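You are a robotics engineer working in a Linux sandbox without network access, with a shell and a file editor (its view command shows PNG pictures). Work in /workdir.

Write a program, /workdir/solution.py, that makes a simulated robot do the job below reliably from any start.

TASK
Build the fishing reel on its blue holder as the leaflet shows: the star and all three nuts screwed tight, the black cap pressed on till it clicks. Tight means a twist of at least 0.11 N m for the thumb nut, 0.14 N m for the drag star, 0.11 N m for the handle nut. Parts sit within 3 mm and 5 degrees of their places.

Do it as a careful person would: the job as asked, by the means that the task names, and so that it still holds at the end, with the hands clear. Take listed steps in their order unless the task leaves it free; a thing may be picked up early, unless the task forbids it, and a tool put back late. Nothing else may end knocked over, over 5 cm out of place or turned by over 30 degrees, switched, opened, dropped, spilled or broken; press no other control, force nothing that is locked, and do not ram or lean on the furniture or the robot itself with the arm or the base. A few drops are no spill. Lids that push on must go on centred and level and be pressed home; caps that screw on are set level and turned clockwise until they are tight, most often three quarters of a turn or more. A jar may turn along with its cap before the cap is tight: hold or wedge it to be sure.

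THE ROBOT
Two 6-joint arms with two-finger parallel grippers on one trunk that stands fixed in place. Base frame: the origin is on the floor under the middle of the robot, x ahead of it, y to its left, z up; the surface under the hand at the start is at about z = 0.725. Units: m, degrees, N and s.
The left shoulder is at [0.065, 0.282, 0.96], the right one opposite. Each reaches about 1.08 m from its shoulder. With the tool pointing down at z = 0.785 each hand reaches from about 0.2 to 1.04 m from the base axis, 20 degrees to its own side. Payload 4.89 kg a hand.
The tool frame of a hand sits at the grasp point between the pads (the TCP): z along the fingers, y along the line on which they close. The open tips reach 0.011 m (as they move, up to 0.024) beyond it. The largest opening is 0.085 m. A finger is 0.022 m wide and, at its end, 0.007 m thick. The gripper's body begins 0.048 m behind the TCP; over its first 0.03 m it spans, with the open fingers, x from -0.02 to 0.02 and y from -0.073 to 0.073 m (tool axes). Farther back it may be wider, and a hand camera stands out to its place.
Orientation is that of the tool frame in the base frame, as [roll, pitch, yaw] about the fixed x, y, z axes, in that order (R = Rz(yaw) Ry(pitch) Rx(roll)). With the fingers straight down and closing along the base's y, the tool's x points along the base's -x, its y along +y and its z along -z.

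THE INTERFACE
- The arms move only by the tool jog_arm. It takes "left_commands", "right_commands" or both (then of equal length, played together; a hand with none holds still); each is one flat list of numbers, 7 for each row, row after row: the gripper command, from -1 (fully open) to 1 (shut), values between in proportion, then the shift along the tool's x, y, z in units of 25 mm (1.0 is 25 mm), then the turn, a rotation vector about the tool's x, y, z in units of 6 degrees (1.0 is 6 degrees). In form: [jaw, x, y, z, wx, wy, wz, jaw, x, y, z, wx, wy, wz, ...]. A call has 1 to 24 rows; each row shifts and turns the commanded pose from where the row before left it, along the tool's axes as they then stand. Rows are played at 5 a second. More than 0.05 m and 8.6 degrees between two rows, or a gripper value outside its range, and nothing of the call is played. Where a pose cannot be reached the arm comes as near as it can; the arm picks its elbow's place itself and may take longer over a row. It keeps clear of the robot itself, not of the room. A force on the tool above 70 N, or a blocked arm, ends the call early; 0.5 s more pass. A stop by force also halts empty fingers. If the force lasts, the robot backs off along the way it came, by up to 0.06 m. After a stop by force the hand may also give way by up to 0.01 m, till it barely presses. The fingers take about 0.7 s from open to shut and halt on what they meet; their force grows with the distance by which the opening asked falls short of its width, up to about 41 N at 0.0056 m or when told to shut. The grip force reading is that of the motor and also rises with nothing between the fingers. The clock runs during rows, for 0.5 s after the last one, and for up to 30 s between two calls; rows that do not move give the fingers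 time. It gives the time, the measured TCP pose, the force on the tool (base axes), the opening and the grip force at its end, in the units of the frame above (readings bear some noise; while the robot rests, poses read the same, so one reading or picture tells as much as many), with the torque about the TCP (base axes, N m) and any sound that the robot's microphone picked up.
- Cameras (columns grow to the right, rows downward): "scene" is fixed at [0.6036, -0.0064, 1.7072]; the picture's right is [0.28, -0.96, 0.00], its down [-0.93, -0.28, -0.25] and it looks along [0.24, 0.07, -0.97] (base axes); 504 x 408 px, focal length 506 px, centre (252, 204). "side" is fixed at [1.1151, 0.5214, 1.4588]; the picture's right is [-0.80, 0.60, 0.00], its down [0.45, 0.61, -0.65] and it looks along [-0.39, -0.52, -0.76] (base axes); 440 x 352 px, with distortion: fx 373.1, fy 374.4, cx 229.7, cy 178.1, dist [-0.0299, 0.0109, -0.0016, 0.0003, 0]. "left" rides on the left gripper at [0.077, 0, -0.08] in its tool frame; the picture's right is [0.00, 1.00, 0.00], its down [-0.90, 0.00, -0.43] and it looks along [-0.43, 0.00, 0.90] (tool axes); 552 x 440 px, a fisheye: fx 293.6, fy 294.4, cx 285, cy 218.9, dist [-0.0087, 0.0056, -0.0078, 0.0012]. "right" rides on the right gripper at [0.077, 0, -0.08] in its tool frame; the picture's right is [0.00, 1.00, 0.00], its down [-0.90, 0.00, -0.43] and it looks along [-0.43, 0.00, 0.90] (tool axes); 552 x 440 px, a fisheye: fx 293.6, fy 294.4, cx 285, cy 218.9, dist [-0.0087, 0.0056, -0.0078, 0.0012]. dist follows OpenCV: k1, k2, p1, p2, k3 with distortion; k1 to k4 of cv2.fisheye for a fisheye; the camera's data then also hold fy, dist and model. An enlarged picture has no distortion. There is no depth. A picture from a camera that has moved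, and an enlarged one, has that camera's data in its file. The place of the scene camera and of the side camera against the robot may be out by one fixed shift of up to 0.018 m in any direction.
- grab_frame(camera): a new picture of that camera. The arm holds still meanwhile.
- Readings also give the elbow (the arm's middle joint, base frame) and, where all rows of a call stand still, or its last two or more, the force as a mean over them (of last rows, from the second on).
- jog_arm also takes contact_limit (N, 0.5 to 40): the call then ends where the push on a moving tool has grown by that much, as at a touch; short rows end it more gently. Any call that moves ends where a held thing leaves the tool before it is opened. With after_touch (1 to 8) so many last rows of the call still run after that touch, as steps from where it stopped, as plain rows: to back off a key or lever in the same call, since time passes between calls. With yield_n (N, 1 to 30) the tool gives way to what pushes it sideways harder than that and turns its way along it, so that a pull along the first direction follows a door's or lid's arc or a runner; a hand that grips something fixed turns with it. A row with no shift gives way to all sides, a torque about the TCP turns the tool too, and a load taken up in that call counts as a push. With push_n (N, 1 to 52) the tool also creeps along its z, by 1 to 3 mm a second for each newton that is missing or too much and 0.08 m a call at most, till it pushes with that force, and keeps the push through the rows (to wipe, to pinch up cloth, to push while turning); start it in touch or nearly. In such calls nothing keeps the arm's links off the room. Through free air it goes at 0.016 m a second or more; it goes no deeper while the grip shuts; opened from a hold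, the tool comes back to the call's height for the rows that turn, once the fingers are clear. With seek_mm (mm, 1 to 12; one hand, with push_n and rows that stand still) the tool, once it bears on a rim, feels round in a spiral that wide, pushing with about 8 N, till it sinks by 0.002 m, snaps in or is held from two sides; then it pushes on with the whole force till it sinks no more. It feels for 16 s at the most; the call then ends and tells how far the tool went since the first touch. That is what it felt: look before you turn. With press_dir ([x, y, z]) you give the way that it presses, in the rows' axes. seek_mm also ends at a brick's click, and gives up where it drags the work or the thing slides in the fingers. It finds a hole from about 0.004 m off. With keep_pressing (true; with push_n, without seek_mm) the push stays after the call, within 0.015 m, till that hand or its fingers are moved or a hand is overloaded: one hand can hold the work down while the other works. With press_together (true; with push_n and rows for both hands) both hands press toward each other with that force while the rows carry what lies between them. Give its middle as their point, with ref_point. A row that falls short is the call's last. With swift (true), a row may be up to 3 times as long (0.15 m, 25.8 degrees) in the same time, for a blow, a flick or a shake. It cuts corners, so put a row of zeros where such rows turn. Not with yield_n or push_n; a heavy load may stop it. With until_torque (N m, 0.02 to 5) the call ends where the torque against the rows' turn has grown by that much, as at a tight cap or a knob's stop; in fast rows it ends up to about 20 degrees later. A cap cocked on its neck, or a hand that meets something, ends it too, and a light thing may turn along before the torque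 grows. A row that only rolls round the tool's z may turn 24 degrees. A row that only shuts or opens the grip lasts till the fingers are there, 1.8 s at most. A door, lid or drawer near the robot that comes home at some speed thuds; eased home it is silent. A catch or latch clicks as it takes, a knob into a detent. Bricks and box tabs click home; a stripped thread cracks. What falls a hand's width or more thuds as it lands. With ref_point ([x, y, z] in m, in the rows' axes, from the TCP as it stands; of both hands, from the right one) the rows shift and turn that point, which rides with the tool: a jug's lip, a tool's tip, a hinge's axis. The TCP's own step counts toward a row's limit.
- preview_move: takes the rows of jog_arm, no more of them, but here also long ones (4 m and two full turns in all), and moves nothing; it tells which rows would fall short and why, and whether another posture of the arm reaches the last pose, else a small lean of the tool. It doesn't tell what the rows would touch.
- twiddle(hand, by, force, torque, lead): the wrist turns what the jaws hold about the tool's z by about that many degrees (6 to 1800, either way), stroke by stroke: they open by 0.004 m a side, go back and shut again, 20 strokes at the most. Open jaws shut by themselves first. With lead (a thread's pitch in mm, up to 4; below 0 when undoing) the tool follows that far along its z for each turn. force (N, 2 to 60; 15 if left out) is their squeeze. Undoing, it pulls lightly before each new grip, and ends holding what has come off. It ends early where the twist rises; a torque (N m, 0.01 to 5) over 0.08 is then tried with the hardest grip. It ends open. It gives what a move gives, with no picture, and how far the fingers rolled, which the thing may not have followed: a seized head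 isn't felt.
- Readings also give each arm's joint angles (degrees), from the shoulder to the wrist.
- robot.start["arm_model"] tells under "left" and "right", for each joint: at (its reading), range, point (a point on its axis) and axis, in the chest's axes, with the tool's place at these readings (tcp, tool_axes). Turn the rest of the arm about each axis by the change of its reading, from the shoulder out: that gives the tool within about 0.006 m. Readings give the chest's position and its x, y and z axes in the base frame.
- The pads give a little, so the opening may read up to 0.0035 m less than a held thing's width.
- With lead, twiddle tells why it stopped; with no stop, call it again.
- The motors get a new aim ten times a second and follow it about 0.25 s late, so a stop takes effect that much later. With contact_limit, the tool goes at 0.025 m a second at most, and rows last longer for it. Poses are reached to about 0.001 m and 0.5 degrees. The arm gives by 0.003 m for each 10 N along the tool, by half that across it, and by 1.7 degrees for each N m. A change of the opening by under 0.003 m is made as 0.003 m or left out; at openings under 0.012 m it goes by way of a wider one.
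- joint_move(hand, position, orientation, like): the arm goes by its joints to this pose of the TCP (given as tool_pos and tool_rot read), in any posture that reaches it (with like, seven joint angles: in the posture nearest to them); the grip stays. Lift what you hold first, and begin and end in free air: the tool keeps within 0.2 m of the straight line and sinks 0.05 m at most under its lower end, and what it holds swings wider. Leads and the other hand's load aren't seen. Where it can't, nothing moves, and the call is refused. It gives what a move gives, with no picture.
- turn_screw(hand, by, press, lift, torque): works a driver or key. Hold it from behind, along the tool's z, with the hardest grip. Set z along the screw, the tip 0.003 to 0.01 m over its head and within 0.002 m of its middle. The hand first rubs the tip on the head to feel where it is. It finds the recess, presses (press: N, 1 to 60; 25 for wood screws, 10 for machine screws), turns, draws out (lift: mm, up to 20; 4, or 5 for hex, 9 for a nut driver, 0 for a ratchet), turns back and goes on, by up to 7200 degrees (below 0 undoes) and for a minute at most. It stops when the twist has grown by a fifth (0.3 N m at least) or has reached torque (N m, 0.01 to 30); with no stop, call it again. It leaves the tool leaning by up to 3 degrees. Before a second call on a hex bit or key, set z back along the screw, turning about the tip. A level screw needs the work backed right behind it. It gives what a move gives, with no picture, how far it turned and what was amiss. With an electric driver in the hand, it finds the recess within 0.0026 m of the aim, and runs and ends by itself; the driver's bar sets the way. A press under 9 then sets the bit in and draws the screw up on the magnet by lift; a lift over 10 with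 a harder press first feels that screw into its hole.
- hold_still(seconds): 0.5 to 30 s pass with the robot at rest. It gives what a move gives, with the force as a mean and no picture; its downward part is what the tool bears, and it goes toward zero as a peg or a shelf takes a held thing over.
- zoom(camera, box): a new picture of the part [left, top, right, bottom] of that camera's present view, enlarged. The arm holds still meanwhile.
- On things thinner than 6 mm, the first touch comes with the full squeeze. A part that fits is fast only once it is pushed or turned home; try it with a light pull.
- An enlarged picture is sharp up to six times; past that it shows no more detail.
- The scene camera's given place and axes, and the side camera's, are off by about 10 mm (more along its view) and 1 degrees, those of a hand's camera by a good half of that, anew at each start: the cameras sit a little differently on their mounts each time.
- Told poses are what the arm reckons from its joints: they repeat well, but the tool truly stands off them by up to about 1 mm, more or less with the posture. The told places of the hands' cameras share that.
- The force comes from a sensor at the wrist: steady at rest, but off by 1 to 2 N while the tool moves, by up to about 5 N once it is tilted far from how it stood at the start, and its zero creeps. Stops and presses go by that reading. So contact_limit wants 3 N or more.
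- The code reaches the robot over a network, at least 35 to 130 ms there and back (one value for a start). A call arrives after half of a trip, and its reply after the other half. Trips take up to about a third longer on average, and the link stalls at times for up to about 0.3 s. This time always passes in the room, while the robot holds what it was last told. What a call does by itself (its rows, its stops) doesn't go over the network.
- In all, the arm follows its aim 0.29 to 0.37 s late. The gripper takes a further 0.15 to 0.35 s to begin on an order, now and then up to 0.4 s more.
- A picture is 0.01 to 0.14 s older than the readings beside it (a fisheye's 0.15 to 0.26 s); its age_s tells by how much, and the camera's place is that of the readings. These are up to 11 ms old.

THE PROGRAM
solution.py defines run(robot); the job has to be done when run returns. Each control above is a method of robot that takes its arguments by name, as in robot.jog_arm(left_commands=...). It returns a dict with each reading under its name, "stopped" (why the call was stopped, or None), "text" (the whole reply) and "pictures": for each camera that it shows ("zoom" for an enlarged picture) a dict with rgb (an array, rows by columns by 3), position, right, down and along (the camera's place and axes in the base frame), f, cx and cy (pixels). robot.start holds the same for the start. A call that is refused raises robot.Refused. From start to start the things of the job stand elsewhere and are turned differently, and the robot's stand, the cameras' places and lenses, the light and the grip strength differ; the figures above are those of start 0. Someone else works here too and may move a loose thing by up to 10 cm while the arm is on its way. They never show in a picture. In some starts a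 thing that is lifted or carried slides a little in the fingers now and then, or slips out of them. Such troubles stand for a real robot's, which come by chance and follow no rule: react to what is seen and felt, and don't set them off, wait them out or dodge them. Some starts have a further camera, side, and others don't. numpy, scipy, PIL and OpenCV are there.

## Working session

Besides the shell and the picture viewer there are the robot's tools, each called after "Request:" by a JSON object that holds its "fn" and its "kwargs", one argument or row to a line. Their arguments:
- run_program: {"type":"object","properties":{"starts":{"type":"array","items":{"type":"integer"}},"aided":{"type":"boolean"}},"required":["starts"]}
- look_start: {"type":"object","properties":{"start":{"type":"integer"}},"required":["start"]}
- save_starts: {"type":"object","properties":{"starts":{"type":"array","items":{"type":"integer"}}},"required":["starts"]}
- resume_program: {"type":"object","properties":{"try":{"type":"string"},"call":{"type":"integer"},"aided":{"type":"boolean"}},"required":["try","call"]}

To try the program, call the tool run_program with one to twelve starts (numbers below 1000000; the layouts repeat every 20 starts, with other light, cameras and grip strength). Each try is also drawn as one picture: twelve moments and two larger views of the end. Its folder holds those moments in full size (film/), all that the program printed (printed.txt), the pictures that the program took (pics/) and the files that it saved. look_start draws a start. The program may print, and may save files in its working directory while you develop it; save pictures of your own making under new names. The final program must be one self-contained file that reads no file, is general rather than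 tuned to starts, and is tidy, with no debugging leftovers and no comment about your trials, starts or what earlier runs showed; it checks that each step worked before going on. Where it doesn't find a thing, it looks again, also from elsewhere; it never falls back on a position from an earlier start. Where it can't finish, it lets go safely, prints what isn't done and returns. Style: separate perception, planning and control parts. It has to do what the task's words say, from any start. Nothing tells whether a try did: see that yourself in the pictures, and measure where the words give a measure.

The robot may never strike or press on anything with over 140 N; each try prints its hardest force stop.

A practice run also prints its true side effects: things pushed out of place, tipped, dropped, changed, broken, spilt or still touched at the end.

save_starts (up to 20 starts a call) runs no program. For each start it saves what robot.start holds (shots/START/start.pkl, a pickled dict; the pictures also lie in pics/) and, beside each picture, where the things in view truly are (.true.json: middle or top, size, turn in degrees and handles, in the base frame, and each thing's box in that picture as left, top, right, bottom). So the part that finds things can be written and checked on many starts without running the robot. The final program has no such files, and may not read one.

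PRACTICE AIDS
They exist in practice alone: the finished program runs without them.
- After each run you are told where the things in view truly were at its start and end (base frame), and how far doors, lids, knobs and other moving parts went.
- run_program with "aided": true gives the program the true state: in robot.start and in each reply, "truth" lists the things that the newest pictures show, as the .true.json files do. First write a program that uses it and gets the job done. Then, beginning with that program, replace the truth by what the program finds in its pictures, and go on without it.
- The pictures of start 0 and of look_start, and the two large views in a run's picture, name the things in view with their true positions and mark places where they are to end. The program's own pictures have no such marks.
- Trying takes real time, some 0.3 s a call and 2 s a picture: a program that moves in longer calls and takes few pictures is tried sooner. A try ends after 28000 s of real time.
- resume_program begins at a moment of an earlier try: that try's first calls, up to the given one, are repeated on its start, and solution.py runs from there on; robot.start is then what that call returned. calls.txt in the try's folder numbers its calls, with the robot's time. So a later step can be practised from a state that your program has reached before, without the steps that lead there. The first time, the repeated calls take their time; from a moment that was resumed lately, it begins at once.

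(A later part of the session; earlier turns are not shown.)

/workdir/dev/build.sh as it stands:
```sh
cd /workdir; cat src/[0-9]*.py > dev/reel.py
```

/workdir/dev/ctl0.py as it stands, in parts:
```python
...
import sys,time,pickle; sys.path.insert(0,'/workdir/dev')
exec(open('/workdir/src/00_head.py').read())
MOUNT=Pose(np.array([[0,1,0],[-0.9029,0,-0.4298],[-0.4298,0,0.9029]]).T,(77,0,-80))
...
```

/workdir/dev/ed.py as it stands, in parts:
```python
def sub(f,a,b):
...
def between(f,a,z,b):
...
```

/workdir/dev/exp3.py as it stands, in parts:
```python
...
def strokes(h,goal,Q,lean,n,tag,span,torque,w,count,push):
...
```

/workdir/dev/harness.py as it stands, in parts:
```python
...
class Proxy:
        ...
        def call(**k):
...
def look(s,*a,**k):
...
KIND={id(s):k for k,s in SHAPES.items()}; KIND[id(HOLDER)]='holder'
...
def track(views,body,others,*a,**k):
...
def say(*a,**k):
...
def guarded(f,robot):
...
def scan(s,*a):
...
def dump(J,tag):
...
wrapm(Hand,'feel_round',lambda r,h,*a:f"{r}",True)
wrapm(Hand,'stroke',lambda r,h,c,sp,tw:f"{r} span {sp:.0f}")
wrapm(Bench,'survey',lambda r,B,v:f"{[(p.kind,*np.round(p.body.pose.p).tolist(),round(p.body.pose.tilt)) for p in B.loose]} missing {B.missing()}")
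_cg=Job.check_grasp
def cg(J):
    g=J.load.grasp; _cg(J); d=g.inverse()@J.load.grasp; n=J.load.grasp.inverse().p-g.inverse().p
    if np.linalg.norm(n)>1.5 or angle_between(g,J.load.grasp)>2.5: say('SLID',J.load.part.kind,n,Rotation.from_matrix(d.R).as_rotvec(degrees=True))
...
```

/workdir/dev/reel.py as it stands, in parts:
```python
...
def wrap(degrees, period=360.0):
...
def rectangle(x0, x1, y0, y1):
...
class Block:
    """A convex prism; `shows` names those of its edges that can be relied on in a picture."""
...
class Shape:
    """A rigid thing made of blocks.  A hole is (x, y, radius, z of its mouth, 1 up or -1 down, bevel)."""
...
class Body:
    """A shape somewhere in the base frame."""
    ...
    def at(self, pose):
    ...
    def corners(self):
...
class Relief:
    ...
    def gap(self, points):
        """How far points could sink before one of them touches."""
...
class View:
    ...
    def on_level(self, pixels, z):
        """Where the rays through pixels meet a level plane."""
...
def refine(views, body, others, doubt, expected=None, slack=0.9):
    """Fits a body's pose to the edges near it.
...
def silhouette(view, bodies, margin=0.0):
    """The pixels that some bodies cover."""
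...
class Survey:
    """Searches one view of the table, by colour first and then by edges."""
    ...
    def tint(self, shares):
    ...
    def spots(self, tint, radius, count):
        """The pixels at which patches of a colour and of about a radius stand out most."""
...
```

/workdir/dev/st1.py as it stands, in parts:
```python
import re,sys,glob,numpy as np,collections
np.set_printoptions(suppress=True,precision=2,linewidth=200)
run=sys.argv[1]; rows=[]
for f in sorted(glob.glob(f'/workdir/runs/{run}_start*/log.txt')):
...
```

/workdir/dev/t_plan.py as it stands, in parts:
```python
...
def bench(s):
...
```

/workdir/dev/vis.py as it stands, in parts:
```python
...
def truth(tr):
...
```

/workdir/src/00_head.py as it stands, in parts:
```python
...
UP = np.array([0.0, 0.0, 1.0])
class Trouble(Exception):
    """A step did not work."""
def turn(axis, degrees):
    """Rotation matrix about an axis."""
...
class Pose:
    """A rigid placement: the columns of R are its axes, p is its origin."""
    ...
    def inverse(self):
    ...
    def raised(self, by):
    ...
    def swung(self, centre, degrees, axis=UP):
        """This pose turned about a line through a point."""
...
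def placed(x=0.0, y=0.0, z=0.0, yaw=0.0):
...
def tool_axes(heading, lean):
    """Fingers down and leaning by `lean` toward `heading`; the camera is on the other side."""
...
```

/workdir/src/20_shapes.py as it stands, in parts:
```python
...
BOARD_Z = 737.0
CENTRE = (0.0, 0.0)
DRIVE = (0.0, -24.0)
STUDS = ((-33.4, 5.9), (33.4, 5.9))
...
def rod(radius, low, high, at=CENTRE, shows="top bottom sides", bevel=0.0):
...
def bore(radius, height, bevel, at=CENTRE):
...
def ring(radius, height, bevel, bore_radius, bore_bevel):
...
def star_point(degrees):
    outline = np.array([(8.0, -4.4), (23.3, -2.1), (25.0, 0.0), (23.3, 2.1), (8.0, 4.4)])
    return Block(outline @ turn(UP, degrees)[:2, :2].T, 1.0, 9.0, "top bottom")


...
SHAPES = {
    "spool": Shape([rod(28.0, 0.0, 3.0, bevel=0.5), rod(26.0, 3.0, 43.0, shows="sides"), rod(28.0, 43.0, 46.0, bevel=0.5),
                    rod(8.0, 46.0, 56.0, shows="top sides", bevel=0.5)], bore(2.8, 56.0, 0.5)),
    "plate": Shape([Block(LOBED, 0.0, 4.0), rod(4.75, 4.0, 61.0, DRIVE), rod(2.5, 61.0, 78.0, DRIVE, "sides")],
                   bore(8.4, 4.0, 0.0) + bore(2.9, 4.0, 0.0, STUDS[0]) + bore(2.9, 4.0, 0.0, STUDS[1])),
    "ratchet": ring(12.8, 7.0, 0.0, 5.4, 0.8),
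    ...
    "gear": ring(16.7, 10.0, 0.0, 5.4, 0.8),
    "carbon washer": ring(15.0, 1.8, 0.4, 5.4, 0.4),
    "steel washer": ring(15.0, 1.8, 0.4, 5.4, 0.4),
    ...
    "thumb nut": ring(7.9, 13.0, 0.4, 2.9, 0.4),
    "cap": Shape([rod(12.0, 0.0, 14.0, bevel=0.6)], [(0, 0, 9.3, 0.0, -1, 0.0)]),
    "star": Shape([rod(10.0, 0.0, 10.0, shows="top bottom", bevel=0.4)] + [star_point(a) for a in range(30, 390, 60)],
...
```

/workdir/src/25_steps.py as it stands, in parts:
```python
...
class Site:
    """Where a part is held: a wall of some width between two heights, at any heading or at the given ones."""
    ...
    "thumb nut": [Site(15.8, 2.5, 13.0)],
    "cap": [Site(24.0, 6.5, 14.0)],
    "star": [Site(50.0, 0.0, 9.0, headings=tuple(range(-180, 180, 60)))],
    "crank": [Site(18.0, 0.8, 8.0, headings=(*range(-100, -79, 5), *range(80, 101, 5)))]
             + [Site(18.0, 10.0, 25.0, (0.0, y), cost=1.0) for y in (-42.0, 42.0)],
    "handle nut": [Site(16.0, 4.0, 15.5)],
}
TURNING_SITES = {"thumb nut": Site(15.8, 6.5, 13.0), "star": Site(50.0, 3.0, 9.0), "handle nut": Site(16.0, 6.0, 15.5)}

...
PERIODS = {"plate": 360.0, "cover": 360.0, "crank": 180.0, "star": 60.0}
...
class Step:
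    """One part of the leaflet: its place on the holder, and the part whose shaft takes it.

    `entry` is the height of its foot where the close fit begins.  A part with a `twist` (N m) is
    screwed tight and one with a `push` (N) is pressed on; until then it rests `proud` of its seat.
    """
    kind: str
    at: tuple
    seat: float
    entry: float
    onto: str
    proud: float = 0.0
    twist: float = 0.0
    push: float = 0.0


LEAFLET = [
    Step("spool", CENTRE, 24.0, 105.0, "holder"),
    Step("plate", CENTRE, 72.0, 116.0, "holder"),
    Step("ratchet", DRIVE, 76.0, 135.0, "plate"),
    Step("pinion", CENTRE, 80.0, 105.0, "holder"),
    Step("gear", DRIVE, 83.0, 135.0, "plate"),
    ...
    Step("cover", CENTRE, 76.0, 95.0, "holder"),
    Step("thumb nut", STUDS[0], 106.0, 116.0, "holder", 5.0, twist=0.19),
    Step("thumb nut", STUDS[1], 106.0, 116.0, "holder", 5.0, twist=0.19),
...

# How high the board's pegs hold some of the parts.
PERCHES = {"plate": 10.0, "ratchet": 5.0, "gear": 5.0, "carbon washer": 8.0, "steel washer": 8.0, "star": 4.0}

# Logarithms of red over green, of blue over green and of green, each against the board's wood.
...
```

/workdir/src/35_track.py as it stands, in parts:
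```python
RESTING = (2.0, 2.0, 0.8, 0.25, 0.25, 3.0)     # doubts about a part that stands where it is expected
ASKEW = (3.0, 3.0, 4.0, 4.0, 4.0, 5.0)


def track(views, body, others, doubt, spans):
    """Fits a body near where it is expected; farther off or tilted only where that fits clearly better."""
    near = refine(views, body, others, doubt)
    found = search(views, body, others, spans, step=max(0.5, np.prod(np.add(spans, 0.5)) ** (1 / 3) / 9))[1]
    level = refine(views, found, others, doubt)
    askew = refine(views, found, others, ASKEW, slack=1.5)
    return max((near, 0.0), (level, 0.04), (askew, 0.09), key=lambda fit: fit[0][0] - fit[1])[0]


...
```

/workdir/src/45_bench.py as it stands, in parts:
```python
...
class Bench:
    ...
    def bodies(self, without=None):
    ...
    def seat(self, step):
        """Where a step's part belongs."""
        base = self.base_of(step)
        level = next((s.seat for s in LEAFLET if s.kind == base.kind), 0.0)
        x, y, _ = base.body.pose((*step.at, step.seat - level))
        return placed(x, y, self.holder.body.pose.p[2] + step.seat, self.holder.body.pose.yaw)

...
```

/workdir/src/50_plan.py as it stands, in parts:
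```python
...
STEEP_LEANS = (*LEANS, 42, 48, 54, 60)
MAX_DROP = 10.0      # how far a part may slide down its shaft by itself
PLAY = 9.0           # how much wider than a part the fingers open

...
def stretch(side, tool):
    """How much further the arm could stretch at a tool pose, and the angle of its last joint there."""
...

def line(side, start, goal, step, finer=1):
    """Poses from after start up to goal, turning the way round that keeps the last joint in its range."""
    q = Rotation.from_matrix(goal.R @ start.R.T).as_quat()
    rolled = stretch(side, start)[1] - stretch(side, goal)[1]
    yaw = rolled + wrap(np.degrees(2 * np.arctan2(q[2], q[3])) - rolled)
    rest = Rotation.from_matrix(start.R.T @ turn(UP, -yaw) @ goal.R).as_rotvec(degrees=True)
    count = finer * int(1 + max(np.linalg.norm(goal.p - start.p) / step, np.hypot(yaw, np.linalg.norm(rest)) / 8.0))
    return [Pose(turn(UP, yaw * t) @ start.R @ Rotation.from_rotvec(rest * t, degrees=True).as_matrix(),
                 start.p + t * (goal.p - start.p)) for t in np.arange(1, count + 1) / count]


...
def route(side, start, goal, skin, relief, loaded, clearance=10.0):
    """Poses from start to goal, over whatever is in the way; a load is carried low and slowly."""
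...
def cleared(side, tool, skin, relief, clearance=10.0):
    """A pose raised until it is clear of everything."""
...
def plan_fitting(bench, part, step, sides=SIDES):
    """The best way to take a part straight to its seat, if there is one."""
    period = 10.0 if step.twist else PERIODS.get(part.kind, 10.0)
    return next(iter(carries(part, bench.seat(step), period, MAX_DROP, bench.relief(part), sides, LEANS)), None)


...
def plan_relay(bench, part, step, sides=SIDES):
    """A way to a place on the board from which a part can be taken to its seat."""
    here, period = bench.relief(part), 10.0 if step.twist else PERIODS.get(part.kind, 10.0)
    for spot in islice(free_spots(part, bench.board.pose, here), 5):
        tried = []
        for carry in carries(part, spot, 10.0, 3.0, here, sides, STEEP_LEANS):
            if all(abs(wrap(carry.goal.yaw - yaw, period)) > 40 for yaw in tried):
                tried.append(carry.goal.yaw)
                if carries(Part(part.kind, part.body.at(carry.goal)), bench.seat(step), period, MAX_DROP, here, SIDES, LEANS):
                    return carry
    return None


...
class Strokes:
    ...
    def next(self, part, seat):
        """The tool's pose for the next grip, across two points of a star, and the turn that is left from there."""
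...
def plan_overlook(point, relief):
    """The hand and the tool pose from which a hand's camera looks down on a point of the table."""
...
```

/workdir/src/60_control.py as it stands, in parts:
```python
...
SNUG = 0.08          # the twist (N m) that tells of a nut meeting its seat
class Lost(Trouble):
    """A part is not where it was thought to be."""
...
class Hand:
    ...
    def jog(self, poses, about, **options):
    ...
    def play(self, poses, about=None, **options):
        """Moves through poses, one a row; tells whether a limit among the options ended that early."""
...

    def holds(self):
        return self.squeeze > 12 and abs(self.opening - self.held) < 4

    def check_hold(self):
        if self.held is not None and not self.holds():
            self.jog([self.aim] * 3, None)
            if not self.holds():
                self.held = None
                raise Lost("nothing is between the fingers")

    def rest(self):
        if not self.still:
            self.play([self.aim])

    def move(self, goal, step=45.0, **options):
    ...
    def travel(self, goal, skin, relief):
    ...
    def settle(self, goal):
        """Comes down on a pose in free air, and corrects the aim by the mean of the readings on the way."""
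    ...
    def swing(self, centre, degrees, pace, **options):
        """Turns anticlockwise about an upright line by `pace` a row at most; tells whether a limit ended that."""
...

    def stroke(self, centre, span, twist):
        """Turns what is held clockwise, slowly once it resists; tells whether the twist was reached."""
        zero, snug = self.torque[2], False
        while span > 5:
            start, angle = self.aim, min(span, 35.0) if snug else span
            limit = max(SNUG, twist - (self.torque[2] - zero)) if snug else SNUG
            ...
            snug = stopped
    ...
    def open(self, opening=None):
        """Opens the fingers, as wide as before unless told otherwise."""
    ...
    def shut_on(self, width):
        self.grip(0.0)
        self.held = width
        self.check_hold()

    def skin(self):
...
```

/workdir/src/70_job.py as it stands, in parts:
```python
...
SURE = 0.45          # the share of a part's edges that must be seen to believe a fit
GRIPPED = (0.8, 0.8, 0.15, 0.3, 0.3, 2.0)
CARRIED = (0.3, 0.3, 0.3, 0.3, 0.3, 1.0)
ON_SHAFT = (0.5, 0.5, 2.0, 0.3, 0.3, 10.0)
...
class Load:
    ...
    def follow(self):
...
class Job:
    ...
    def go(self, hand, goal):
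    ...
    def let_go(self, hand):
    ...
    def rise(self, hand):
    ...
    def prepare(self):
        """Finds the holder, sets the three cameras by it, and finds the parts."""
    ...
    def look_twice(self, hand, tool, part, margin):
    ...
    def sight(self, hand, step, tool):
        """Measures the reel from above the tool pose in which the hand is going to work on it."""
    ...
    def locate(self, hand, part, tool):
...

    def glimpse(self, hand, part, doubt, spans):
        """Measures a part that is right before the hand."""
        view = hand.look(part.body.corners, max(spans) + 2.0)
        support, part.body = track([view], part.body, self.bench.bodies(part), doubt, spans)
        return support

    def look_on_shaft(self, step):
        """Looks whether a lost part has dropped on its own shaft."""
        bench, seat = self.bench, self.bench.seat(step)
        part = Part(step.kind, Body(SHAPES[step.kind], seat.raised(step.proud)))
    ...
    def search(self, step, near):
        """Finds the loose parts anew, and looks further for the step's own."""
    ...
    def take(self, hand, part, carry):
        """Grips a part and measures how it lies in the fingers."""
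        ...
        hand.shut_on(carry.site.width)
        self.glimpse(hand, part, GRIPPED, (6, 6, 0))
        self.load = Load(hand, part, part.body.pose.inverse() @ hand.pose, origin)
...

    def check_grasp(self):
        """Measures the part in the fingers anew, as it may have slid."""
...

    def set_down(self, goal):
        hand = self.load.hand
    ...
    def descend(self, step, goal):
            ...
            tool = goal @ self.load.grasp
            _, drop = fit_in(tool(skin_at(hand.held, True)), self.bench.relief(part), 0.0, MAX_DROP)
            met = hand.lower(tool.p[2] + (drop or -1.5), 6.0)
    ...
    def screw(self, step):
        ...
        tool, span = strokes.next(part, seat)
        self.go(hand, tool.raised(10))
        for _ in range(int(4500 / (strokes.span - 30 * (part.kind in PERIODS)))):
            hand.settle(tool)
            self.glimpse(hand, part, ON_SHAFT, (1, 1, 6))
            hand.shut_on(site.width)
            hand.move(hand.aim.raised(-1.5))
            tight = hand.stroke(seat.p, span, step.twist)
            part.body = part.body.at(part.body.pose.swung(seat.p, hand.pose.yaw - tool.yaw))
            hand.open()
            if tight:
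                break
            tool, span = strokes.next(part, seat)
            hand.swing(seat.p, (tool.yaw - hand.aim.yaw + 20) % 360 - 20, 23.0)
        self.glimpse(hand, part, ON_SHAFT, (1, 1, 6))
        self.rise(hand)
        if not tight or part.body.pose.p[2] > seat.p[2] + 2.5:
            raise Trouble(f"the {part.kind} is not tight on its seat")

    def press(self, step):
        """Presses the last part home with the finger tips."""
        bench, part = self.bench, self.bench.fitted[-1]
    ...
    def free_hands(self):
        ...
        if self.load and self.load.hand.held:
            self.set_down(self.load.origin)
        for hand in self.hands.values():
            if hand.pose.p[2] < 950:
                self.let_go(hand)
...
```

View /workdir/tmp/m.png

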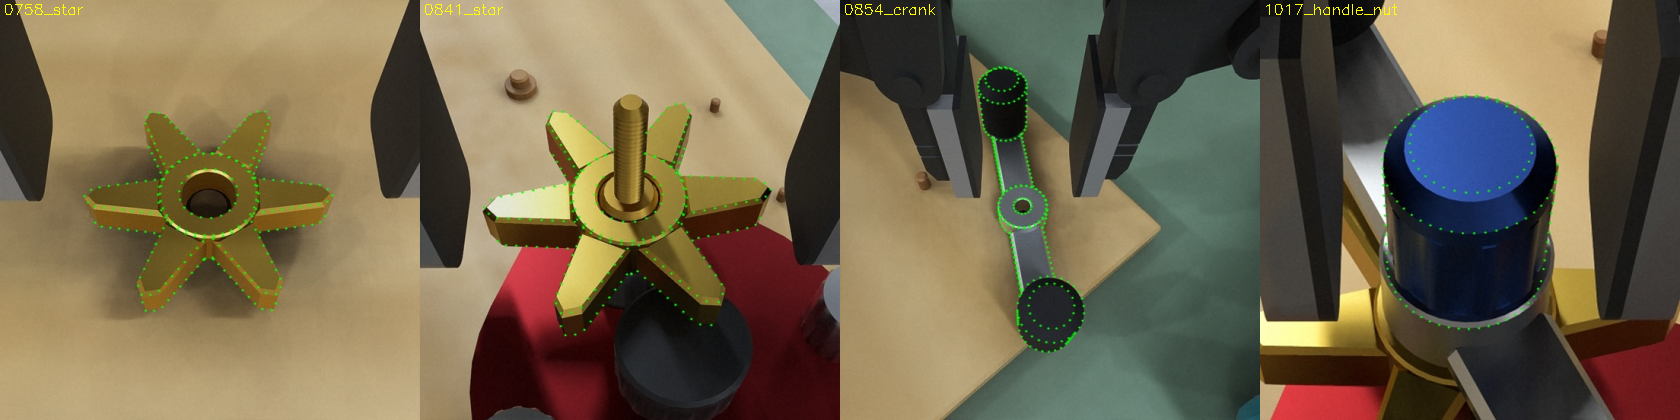

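```bash
cd /workdir/dev; cp -r ../src ../src_bak_ctx5; cat ed.py; cat > e1.py <<'E'
from ed import *
sub('20_shapes.py','''outline = np.array([(8.0, -4.4), (23.3, -2.1), (25.0, 0.0), (23.3, 2.1), (8.0, 4.4)])
    return Block(outline @ turn(UP, degrees)[:2, :2].T, 1.0, 9.0, "top bottom")''','''outline = np.array([(8.0, -4.2), (22.6, -2.1), (25.0, 0.0), (22.6, 2.1), (8.0, 4.2)])
    return Block(outline @ turn(UP, degrees)[:2, :2].T, 0.2, 8.6, "top bottom")''')
sub('20_shapes.py','"carbon washer": ring(15.0, 1.8, 0.4, 5.4, 0.4)','"carbon washer": ring(15.0, 1.8, 0.0, 5.4, 0.0)')
between('20_shapes.py','    "cap": Shape(','}\n\nCAMERA','''    "cap": Shape([rod(11.9, 0.0, 13.5, bevel=0.6)], [(0, 0, 9.3, 0.0, -1, 0.0)]),
    "star": Shape([rod(10.1, 0.0, 9.3, shows="top bottom", bevel=0.4)] + [star_point(a) for a in range(30, 390, 60)],
                  bore(5.3, 9.3, 0.5)),
    "crank": Shape([rod(9.0, 0.0, 8.4, bevel=0.4), Block(rectangle(-6, 6, -45, 45), 0.0, 3.0, "top bottom")]
                   + [block for y in (-42, 42)
                      for block in (rod(9.0, 6.5, 24.4, (0, y)), rod(6.0, 24.4, 27.6, (0, y), "top"))],
                   bore(2.9, 8.4, 0.4)),
    "handle nut": Shape([rod(7.95, 0.0, 13.7), rod(6.0, 13.7, 15.7, shows="top")], [(0, 0, 2.9, 0.0, -1, 0.0)]),
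''')
sub('25_steps.py','"cap": [Site(24.0, 6.5, 14.0)]','"cap": [Site(24.0, 6.0, 13.5)]')
sub('25_steps.py','[Site(50.0, 0.0, 9.0, headings','[Site(50.0, 0.0, 8.6, headings')
sub('25_steps.py','Site(18.0, 10.0, 25.0, (0.0, y)','Site(18.0, 10.0, 24.4, (0.0, y)')
sub('25_steps.py','"handle nut": [Site(16.0, 4.0, 15.5)]','"handle nut": [Site(16.0, 2.5, 13.7)]')
sub('25_steps.py','"star": Site(50.0, 3.0, 9.0), "handle nut": Site(16.0, 6.0, 15.5)}','"star": Site(50.0, 2.0, 8.6), "handle nut": Site(16.0, 6.0, 13.7)}')
sub('25_steps.py','''    push: float = 0.0

''','''    push: float = 0.0

    @property
    def drop(self):
        """How far the part may slide down its shaft by itself."""
        return min(10.0, self.entry - self.seat - 5.0)

''')
sub('25_steps.py','''is
    screwed tight and''','''is
    screwed at least that tight and''')
between('25_steps.py','    Step("thumb nut", STUDS[0]',']\n\n# How high','''    Step("thumb nut", STUDS[0], 106.0, 116.0, "holder", 5.0, twist=0.11),
    Step("thumb nut", STUDS[1], 106.0, 116.0, "holder", 5.0, twist=0.11),
    Step("cap", CENTRE, 106.0, 117.0, "cover", 2.0, push=55.0),
    Step("star", DRIVE, 122.0, 135.0, "plate", 4.5, twist=0.14),
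    Step("crank", DRIVE, 131.7, 151.0, "plate"),
    Step("handle nut", DRIVE, 140.3, 151.0, "plate", 5.0, twist=0.11),
''')
sub('35_track.py','''ASKEW = (3.0, 3.0, 4.0, 4.0, 4.0, 5.0)
''','')
sub('35_track.py','refine(views, found, others, ASKEW, slack=1.5)','refine(views, found, others, (*np.multiply(doubt[:3], 2), 4.0, 4.0, 5.0), slack=1.5)')
sub('45_bench.py','return placed(x, y, self.holder.body.pose.p[2] + step.seat, self.holder.body.pose.yaw)','return placed(x, y, BOARD_Z + step.seat, self.holder.body.pose.yaw)')
sub('50_plan.py','''MAX_DROP = 10.0      # how far a part may slide down its shaft by itself
''','')
sub('50_plan.py','bench.seat(step), period, MAX_DROP, bench.relief(part)','bench.seat(step), period, step.drop, bench.relief(part)')
sub('50_plan.py','bench.seat(step), period, MAX_DROP, here','bench.seat(step), period, step.drop, here')
between('60_control.py','    def holds(self):','    def rest(self):','''    def holds(self):
        return self.squeeze > 12 and abs(self.opening - self.held) < 4

    def check_hold(self):
        if self.held is not None and not self.holds():
            self.jog([self.aim] * 3, None)
            if self.opening < 2.5:
                self.held = None
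                raise Lost("nothing is between the fingers")
            if not self.holds():
                self.held = self.opening
                raise Trouble("the part has shifted in the fingers")

''')
between('60_control.py','    def stroke(self','    def press(self','''    def twist(self):
        """The mean anticlockwise torque on the hand at rest."""
        readings = []
        for _ in range(3):
            self.play([self.aim])
            readings.append(self.torque[2])
        return np.mean(readings)

    def stroke(self, centre, span, twist, snug):
        """Turns what is held clockwise, slowly once it is snug; tells whether it bears well over a twist."""
        zero = self.twist() if snug else self.torque[2]
        while span > 5:
            start = self.aim
            if snug:
                limit = max(SNUG, 1.8 * twist - (self.torque[2] - zero))
                stopped = self.swing(centre, -min(span, 36.0), 2.5, until_torque=round(limit, 3))
                if stopped:
                    self.swing(centre, -5.0, 2.5)
                if self.twist() - zero > 1.35 * twist:
                    return True
            else:
                stopped = self.swing(centre, -span, min(20.0, 500 / self.held), until_torque=SNUG)
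            span -= (start.yaw - self.aim.yaw + 10) % 360 - 10
            snug = stopped
        return False

''')
sub('60_control.py','''        self.held = width
        self.check_hold()
''','''        self.held = width
        self.check_hold()
''')
between('70_job.py','    def glimpse(self','    def look_on_shaft','''    def glimpse(self, hand, part, doubt, spans):
        """Measures a part that is right before the hand, as far as it is in sight."""
        view = hand.look(part.body.corners, max(spans) + 2.0)
        support, body = track([view], part.body, self.bench.bodies(part), doubt, spans)
        within_reach = hand.held is None or body.corners[:, 2].max() > hand.pose(hand.skin())[:, 2].min()
        if support > SURE and within_reach:
            part.body = body

''')
sub('70_job.py','self.glimpse(hand, part, GRIPPED, (6, 6, 0))','self.glimpse(hand, part, GRIPPED, (4, 4, 0))')
between('70_job.py','    def check_grasp(self','    def set_down','''    def check_grasp(self, span=11.0):
        """Measures the part in the fingers anew, as it may have slid up or down."""
        load = self.load
        load.hand.rest()
        load.follow()
        self.glimpse(load.hand, load.part, CARRIED, (0.5, 0.5, span))
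        load.grasp = load.part.body.pose.inverse() @ load.hand.pose

    def lift(self):
        """Draws the load straight up off its peg or shaft; lets go of it if it is fast."""
        hand, part = self.load.hand, self.load.part
        height = max(18.0, 3.0 - self.bench.relief(part).gap(part.body.pose(part.body.shape.skin)))
        if hand.move(hand.aim.raised(height), 3.0, contact_limit=7.0):
            self.load.follow()
            self.let_go(hand)
            raise Trouble(f"the {part.kind} does not come free")

    def bring(self, goal):
        """Lifts the load and carries it to just above whatever stands at a goal."""
        hand, relief, skin = self.load.hand, self.bench.relief(self.load.part), self.load.skin()
        self.lift()
        hand.travel(cleared(hand.side, goal @ self.load.grasp, skin, relief, 12.0), skin, relief)
        self.check_grasp()

''')
sub('70_job.py','0.0, MAX_DROP)','0.0, step.drop)')
between('70_job.py','        self.go(hand, tool.raised(10))\n        for _ in range(int(4500','    def press(self','''        self.go(hand, tool.raised(10))
        tight = 0
        for _ in range(int(4500 / (strokes.span - 30 * (part.kind in PERIODS)))):
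            hand.settle(tool)
            self.glimpse(hand, part, ON_SHAFT, (1, 1, 6))
            hand.shut_on(site.width)
            hand.move(hand.aim.raised(-1.5))
            tight = tight + 1 if hand.stroke(seat.p, span, step.twist, tight > 0) else 0
            part.body = part.body.at(part.body.pose.swung(seat.p, hand.pose.yaw - tool.yaw))
            hand.open()
            if tight == 2:
                break
            tool, span = strokes.next(part, seat)
            hand.swing(seat.p, (tool.yaw - hand.aim.yaw + 70) % 360 - 70, 23.0)
        self.glimpse(hand, part, ON_SHAFT, (1, 1, 6))
        self.rise(hand)
        if tight < 2 or part.body.pose.p[2] > seat.p[2] + 2.0:
            raise Trouble(f"the {part.kind} is not tight on its seat")

''')
sub('70_job.py','''            self.set_down(self.load.origin)
''','''            with suppress(Trouble):
                self.check_grasp(40.0)
                self.set_down(self.load.origin)
''')
sub('70_job.py','if hand.pose.p[2] < 950:','if hand.held or hand.pose.p[2] < 950:')
sub('00_head.py','import re\n','import re\nfrom contextlib import suppress\n')
E
python e1.py; sh build.sh
sed -i 's/^def cg(J):/def cg(J,*a):/; s/_cg(J);/_cg(J,*a);/; s/lambda r,h,c,sp,tw:f"{r} span {sp:.0f}")/lambda r,h,c,sp,tw,sn:f"{r} span {sp:.0f} snug {sn}");wrapm(Hand,"twist",lambda r,h:f"{r:.3f}")/' harness.py
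cat > exp8.py <<'E'
# drop test: pictures of fallen parts
from harness import *
import random
def main(robot):
    STATE['limit']=2400; J=Job(robot); J.prepare(); B=J.bench; rnd=random.Random(int(os.getcwd().split('start')[-1])); steps=list(LEAFLET); rnd.shuffle(steps); done=[]; kinds=[]
    for step in steps:
        if step.kind in kinds and 'washer' in step.kind: continue
        kinds.append(step.kind)
        part=next((p for p in B.loose if p.kind==step.kind and p not in done),None)
        if not part: continue
        done.append(part)
        try:
            carry=plan_fitting(B,part,step)
            if not carry: continue
            hand=J.call(carry.side,carry.site.width+PLAY); J.locate(hand,part,part.body.pose@carry.grasp); carry=plan_fitting(B,part,step,[hand.side])
            if not carry: continue
            J.take(hand,part,carry); J.lift(); relief,skin=B.relief(part),J.load.skin()
            poses=route(hand.side,hand.aim,cleared(hand.side,carry.goal@J.load.grasp,skin,relief,12.),skin,relief,True)
            poses=poses[:max(3,int(len(poses)*rnd.uniform(0.55,0.95)))]; poses=[p.raised(min(20,8*i)) for i,p in enumerate(poses)]
            hand.play(poses[:-3]); hand.held=None; hand.asked=carry.site.width+8; hand.play(poses[-3:]); J.load.follow(); at=part.body.middle; J.load=None
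        except Trouble as e:
            say('trouble',e); J.load=None
            for h in J.hands.values(): J.let_go(h)
            continue
        hand.move(hand.aim.raised(15)); v=J.scan(); 
        tr=[(T,t) for k,T,t in vis.truth(robot.grab_frame(camera='scene').get('truth')) if k==part.kind]
        oth=[p.body.middle for p in B.loose if p.kind==part.kind and p is not part]
        tr=[t for T,t in tr if all(np.linalg.norm(np.array(t['centre'])*1e3-o)>8 for o in oth)]
        if part.kind=='handle nut':
            S=Survey(v,B.board); tint=S.tint({'blue':1})*~silhouette(v,[B.holder.body],4)*silhouette(v,[B.board],50); px=S.spots(tint,8,1); tr=[dict(centre=v.on_level(px[0],745)[0]/1e3,tilt=-1,yaw=0)] if len(px) else []
        if not tr: say('GONE',part.kind,at); B.loose.remove(part); continue
        t=tr[0]; c=np.array(t['centre'])*1e3; r=SHAPES[part.kind].radius
        say('DROP',part.kind,'from',np.round(at-B.board.pose.p),'to',np.round(c-B.board.pose.p),'tilt',t['tilt'])
        known=[(KIND.get(id(b.shape)),b.pose.R,b.pose.p) for b in B.bodies(part)]
        part.body=Body(Shape([rod(0.8*r,-0.8*r,0.8*r)]),placed(*c)); ns=[]
        if c[2]>700:
            try:
                side,tool=plan_overlook(c,B.relief()); h=J.call(side,60.0); ns=[w.n for w in J.look_twice(h,Pose(tool_axes(0,0),c).raised(r+12) if stretch(side,Pose(tool_axes(0,0),c).raised(60))[0]>4 else Pose(tool_axes(0,20),c).raised(r+12),part,12.0)]
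            except Exception as e: say('nolook',e)
        else: B.loose.remove(part)
        with open('drops.pk','ab') as f: pickle.dump(dict(kind=part.kind,truth=t,scan=v.n,views=ns,known=known,board=B.board.pose.p),f)
        dump(J,'first') if len(done)==1 else None
def run(robot): guarded(main,robot)
E
sed -i 's/exp7/exp8/' ../solution.py; cat ../solution.py; python -c "import reel"
```

```text
def sub(f,a,b):
    f='/workdir/src/'+f; s=open(f).read(); assert s.count(a)==1,(f,a[:60],s.count(a)); open(f,'w').write(s.replace(a,b))
def between(f,a,z,b):
    f='/workdir/src/'+f; s=open(f).read(); assert s.count(a)==1,(f,a[:60],s.count(a)); i=s.index(a); j=s.index(z,i+1) if z else len(s); open(f,'w').write(s[:i]+b+s[j:])
import sys; sys.path.insert(0,'/workdir/dev')
from exp8 import run
```

```bash
cd /workdir/dev; cat > e1.py <<'E'
from ed import *
between('50_plan.py','def line(side','    rest = Rot','''def swing_between(side, start, goal):
    """The turn about the upright from one pose to another, the way round that keeps the last joint in its range."""
    q = Rotation.from_matrix(goal.R @ start.R.T).as_quat()
    rolled = stretch(side, start)[1] - stretch(side, goal)[1]
    return rolled + wrap(np.degrees(2 * np.arctan2(q[2], q[3])) - rolled)


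def line(side, start, goal, step, finer=1):
    """Evenly spaced poses from after start up to goal."""
    yaw = swing_between(side, start, goal)
''')
sub('70_job.py','(tool.yaw - hand.aim.yaw + 70) % 360 - 70','swing_between(hand.side, hand.aim, tool)')
E
python e1.py; sh build.sh; cat t_fake.py | head -40; timeout 500 python t_fake.py 0 2>&1 | tail -5
```

```text
# kinematic dry run: no pictures, perfect perception
from t_plan import *
import reel, traceback
class Fake:
    class Refused(Exception): pass
    def __init__(s,sn):
        s.start=pickle.load(open(f'/workdir/shots/{sn}/start.pkl','rb')); s.n=0; s.t=0; s.turned=0; s.ct=0
        s.P={k:Pose(Rotation.from_euler('xyz',s.start[k+'_tool_rot'],degrees=True).as_matrix(),1e3*np.array(s.start[k+'_tool_pos'])) for k in SIDES}; s.w={k:85 for k in SIDES}; s.J=None; s.worst={}
    def jog_arm(s,**k):
        side='left' if 'left_commands' in k else 'right'; rows=np.reshape(k[side+'_commands'],(-1,7)); assert 1<=len(rows)<=24; s.n+=1; s.t+=0.2*len(rows)+0.6
        pt=np.array(k.get('ref_point',[0,0,0]))*1e3; stop=None; text=''; h=s.J.hands[side]; F=0
        fr=[f.name for f in traceback.extract_stack()]; rel=s.J.bench.relief(s.J.load.part if s.J.load else s.J.sought if 'take' in fr else s.J.bench.fitted[-1] if s.J.bench.fitted and ('screw' in fr or 'press' in fr) else None)
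        for r in rows:
            R=Rotation.from_rotvec(r[4:]*6,degrees=True).as_matrix(); d=pt+r[1:4]*25-R@pt
            pure=np.abs(r[1:6]).max()<1e-6
            if np.linalg.norm(d)>50 or np.linalg.norm(r[4:])*6>(24 if pure else 8.6): raise s.Refused(f'row {r}')
            s.P[side]=T=s.P[side]@Pose(R,d); res,roll=stretch(side,T)
            if res<1 or abs(roll)>172: print('  limit',fr[-6:-2],res,roll)
            g=rel.gap(T(hand_skin(round(s.w[side]),round(s.w[side]))))
            if g<-0.5 and 'open' not in fr and 'press' not in fr: key=(len(s.J.bench.fitted),*fr[-6:-3]); s.worst[key]=min(s.worst.get(key,0),round(g,1))
            if 'until_torque' in k:
                s.turned+=np.linalg.norm(r[4:])*6; s.ct+=.2
                if s.turned>2170: stop='asked'; s.turned=2165 if k['until_torque']<0.1 else 0; break
        s.w[side]=w=85*(1-r[0])/2; sq=0
        if 'shut_on' in fr: s.hw=(TURNING_SITES[s.J.bench.fitted[-1].kind] if 'screw' in fr else SITES[s.J.sought.kind][0]).width
        if w<1 and 'press' not in fr and ('shut_on' in fr or h.held): s.w[side]=s.hw; sq=34
        if 'press' in fr and 'lower' in fr: stop='asked'; text='heard: snap'
        if 'screw' in fr and stop: p=s.J.bench.fitted[-1]; p.body=p.body.at(placed(*p.body.pose.p[:2],737+LEAFLET[len(s.J.bench.fitted)-1].seat,p.body.pose.yaw))
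        o=dict(stopped=stop,text=text); T=s.P[side]
        o.update({f'{side}_tool_pos':T.p/1e3,f'{side}_tool_rot':Rotation.from_matrix(T.R).as_euler('xyz',degrees=True),f'{side}_wrist_force':[0,0,0],f'{side}_wrist_torque':[0,0,0],f'{side}_width':s.w[side]/1e3,f'{side}_finger_force':sq}); return o
reel.Hand.look=lambda s,*a:s.rest(); reel.track=lambda v,b,*a:(0.9,b); reel.refine=lambda v,b,*a:(0.9,b)
for sn in map(int,sys.argv[1:]):
    r=Fake(sn); J=r.J=Job(r); t=time.process_time()
    def prep(): J.park(); J.bench=bench(sn)
    J.prepare=prep; J.build(); print(sn,'calls',r.n,'sim',round(r.t),'contact',round(r.ct),'cpu',round(time.process_time()-t),'fitted',len(J.bench.fitted),r.worst)
Step 12, thumb nut: the thumb nut is not tight on its seat
Step 12, thumb nut: the thumb nut is not tight on its seat
Step 12, thumb nut: the thumb nut is not tight on its seat
Stopped: the thumb nut is not tight on its seat.  Not done: thumb nut, thumb nut, cap, star, crank, handle nut.
0 calls 1447 sim 2149 contact 356 cpu 85 fitted 12 {}
```

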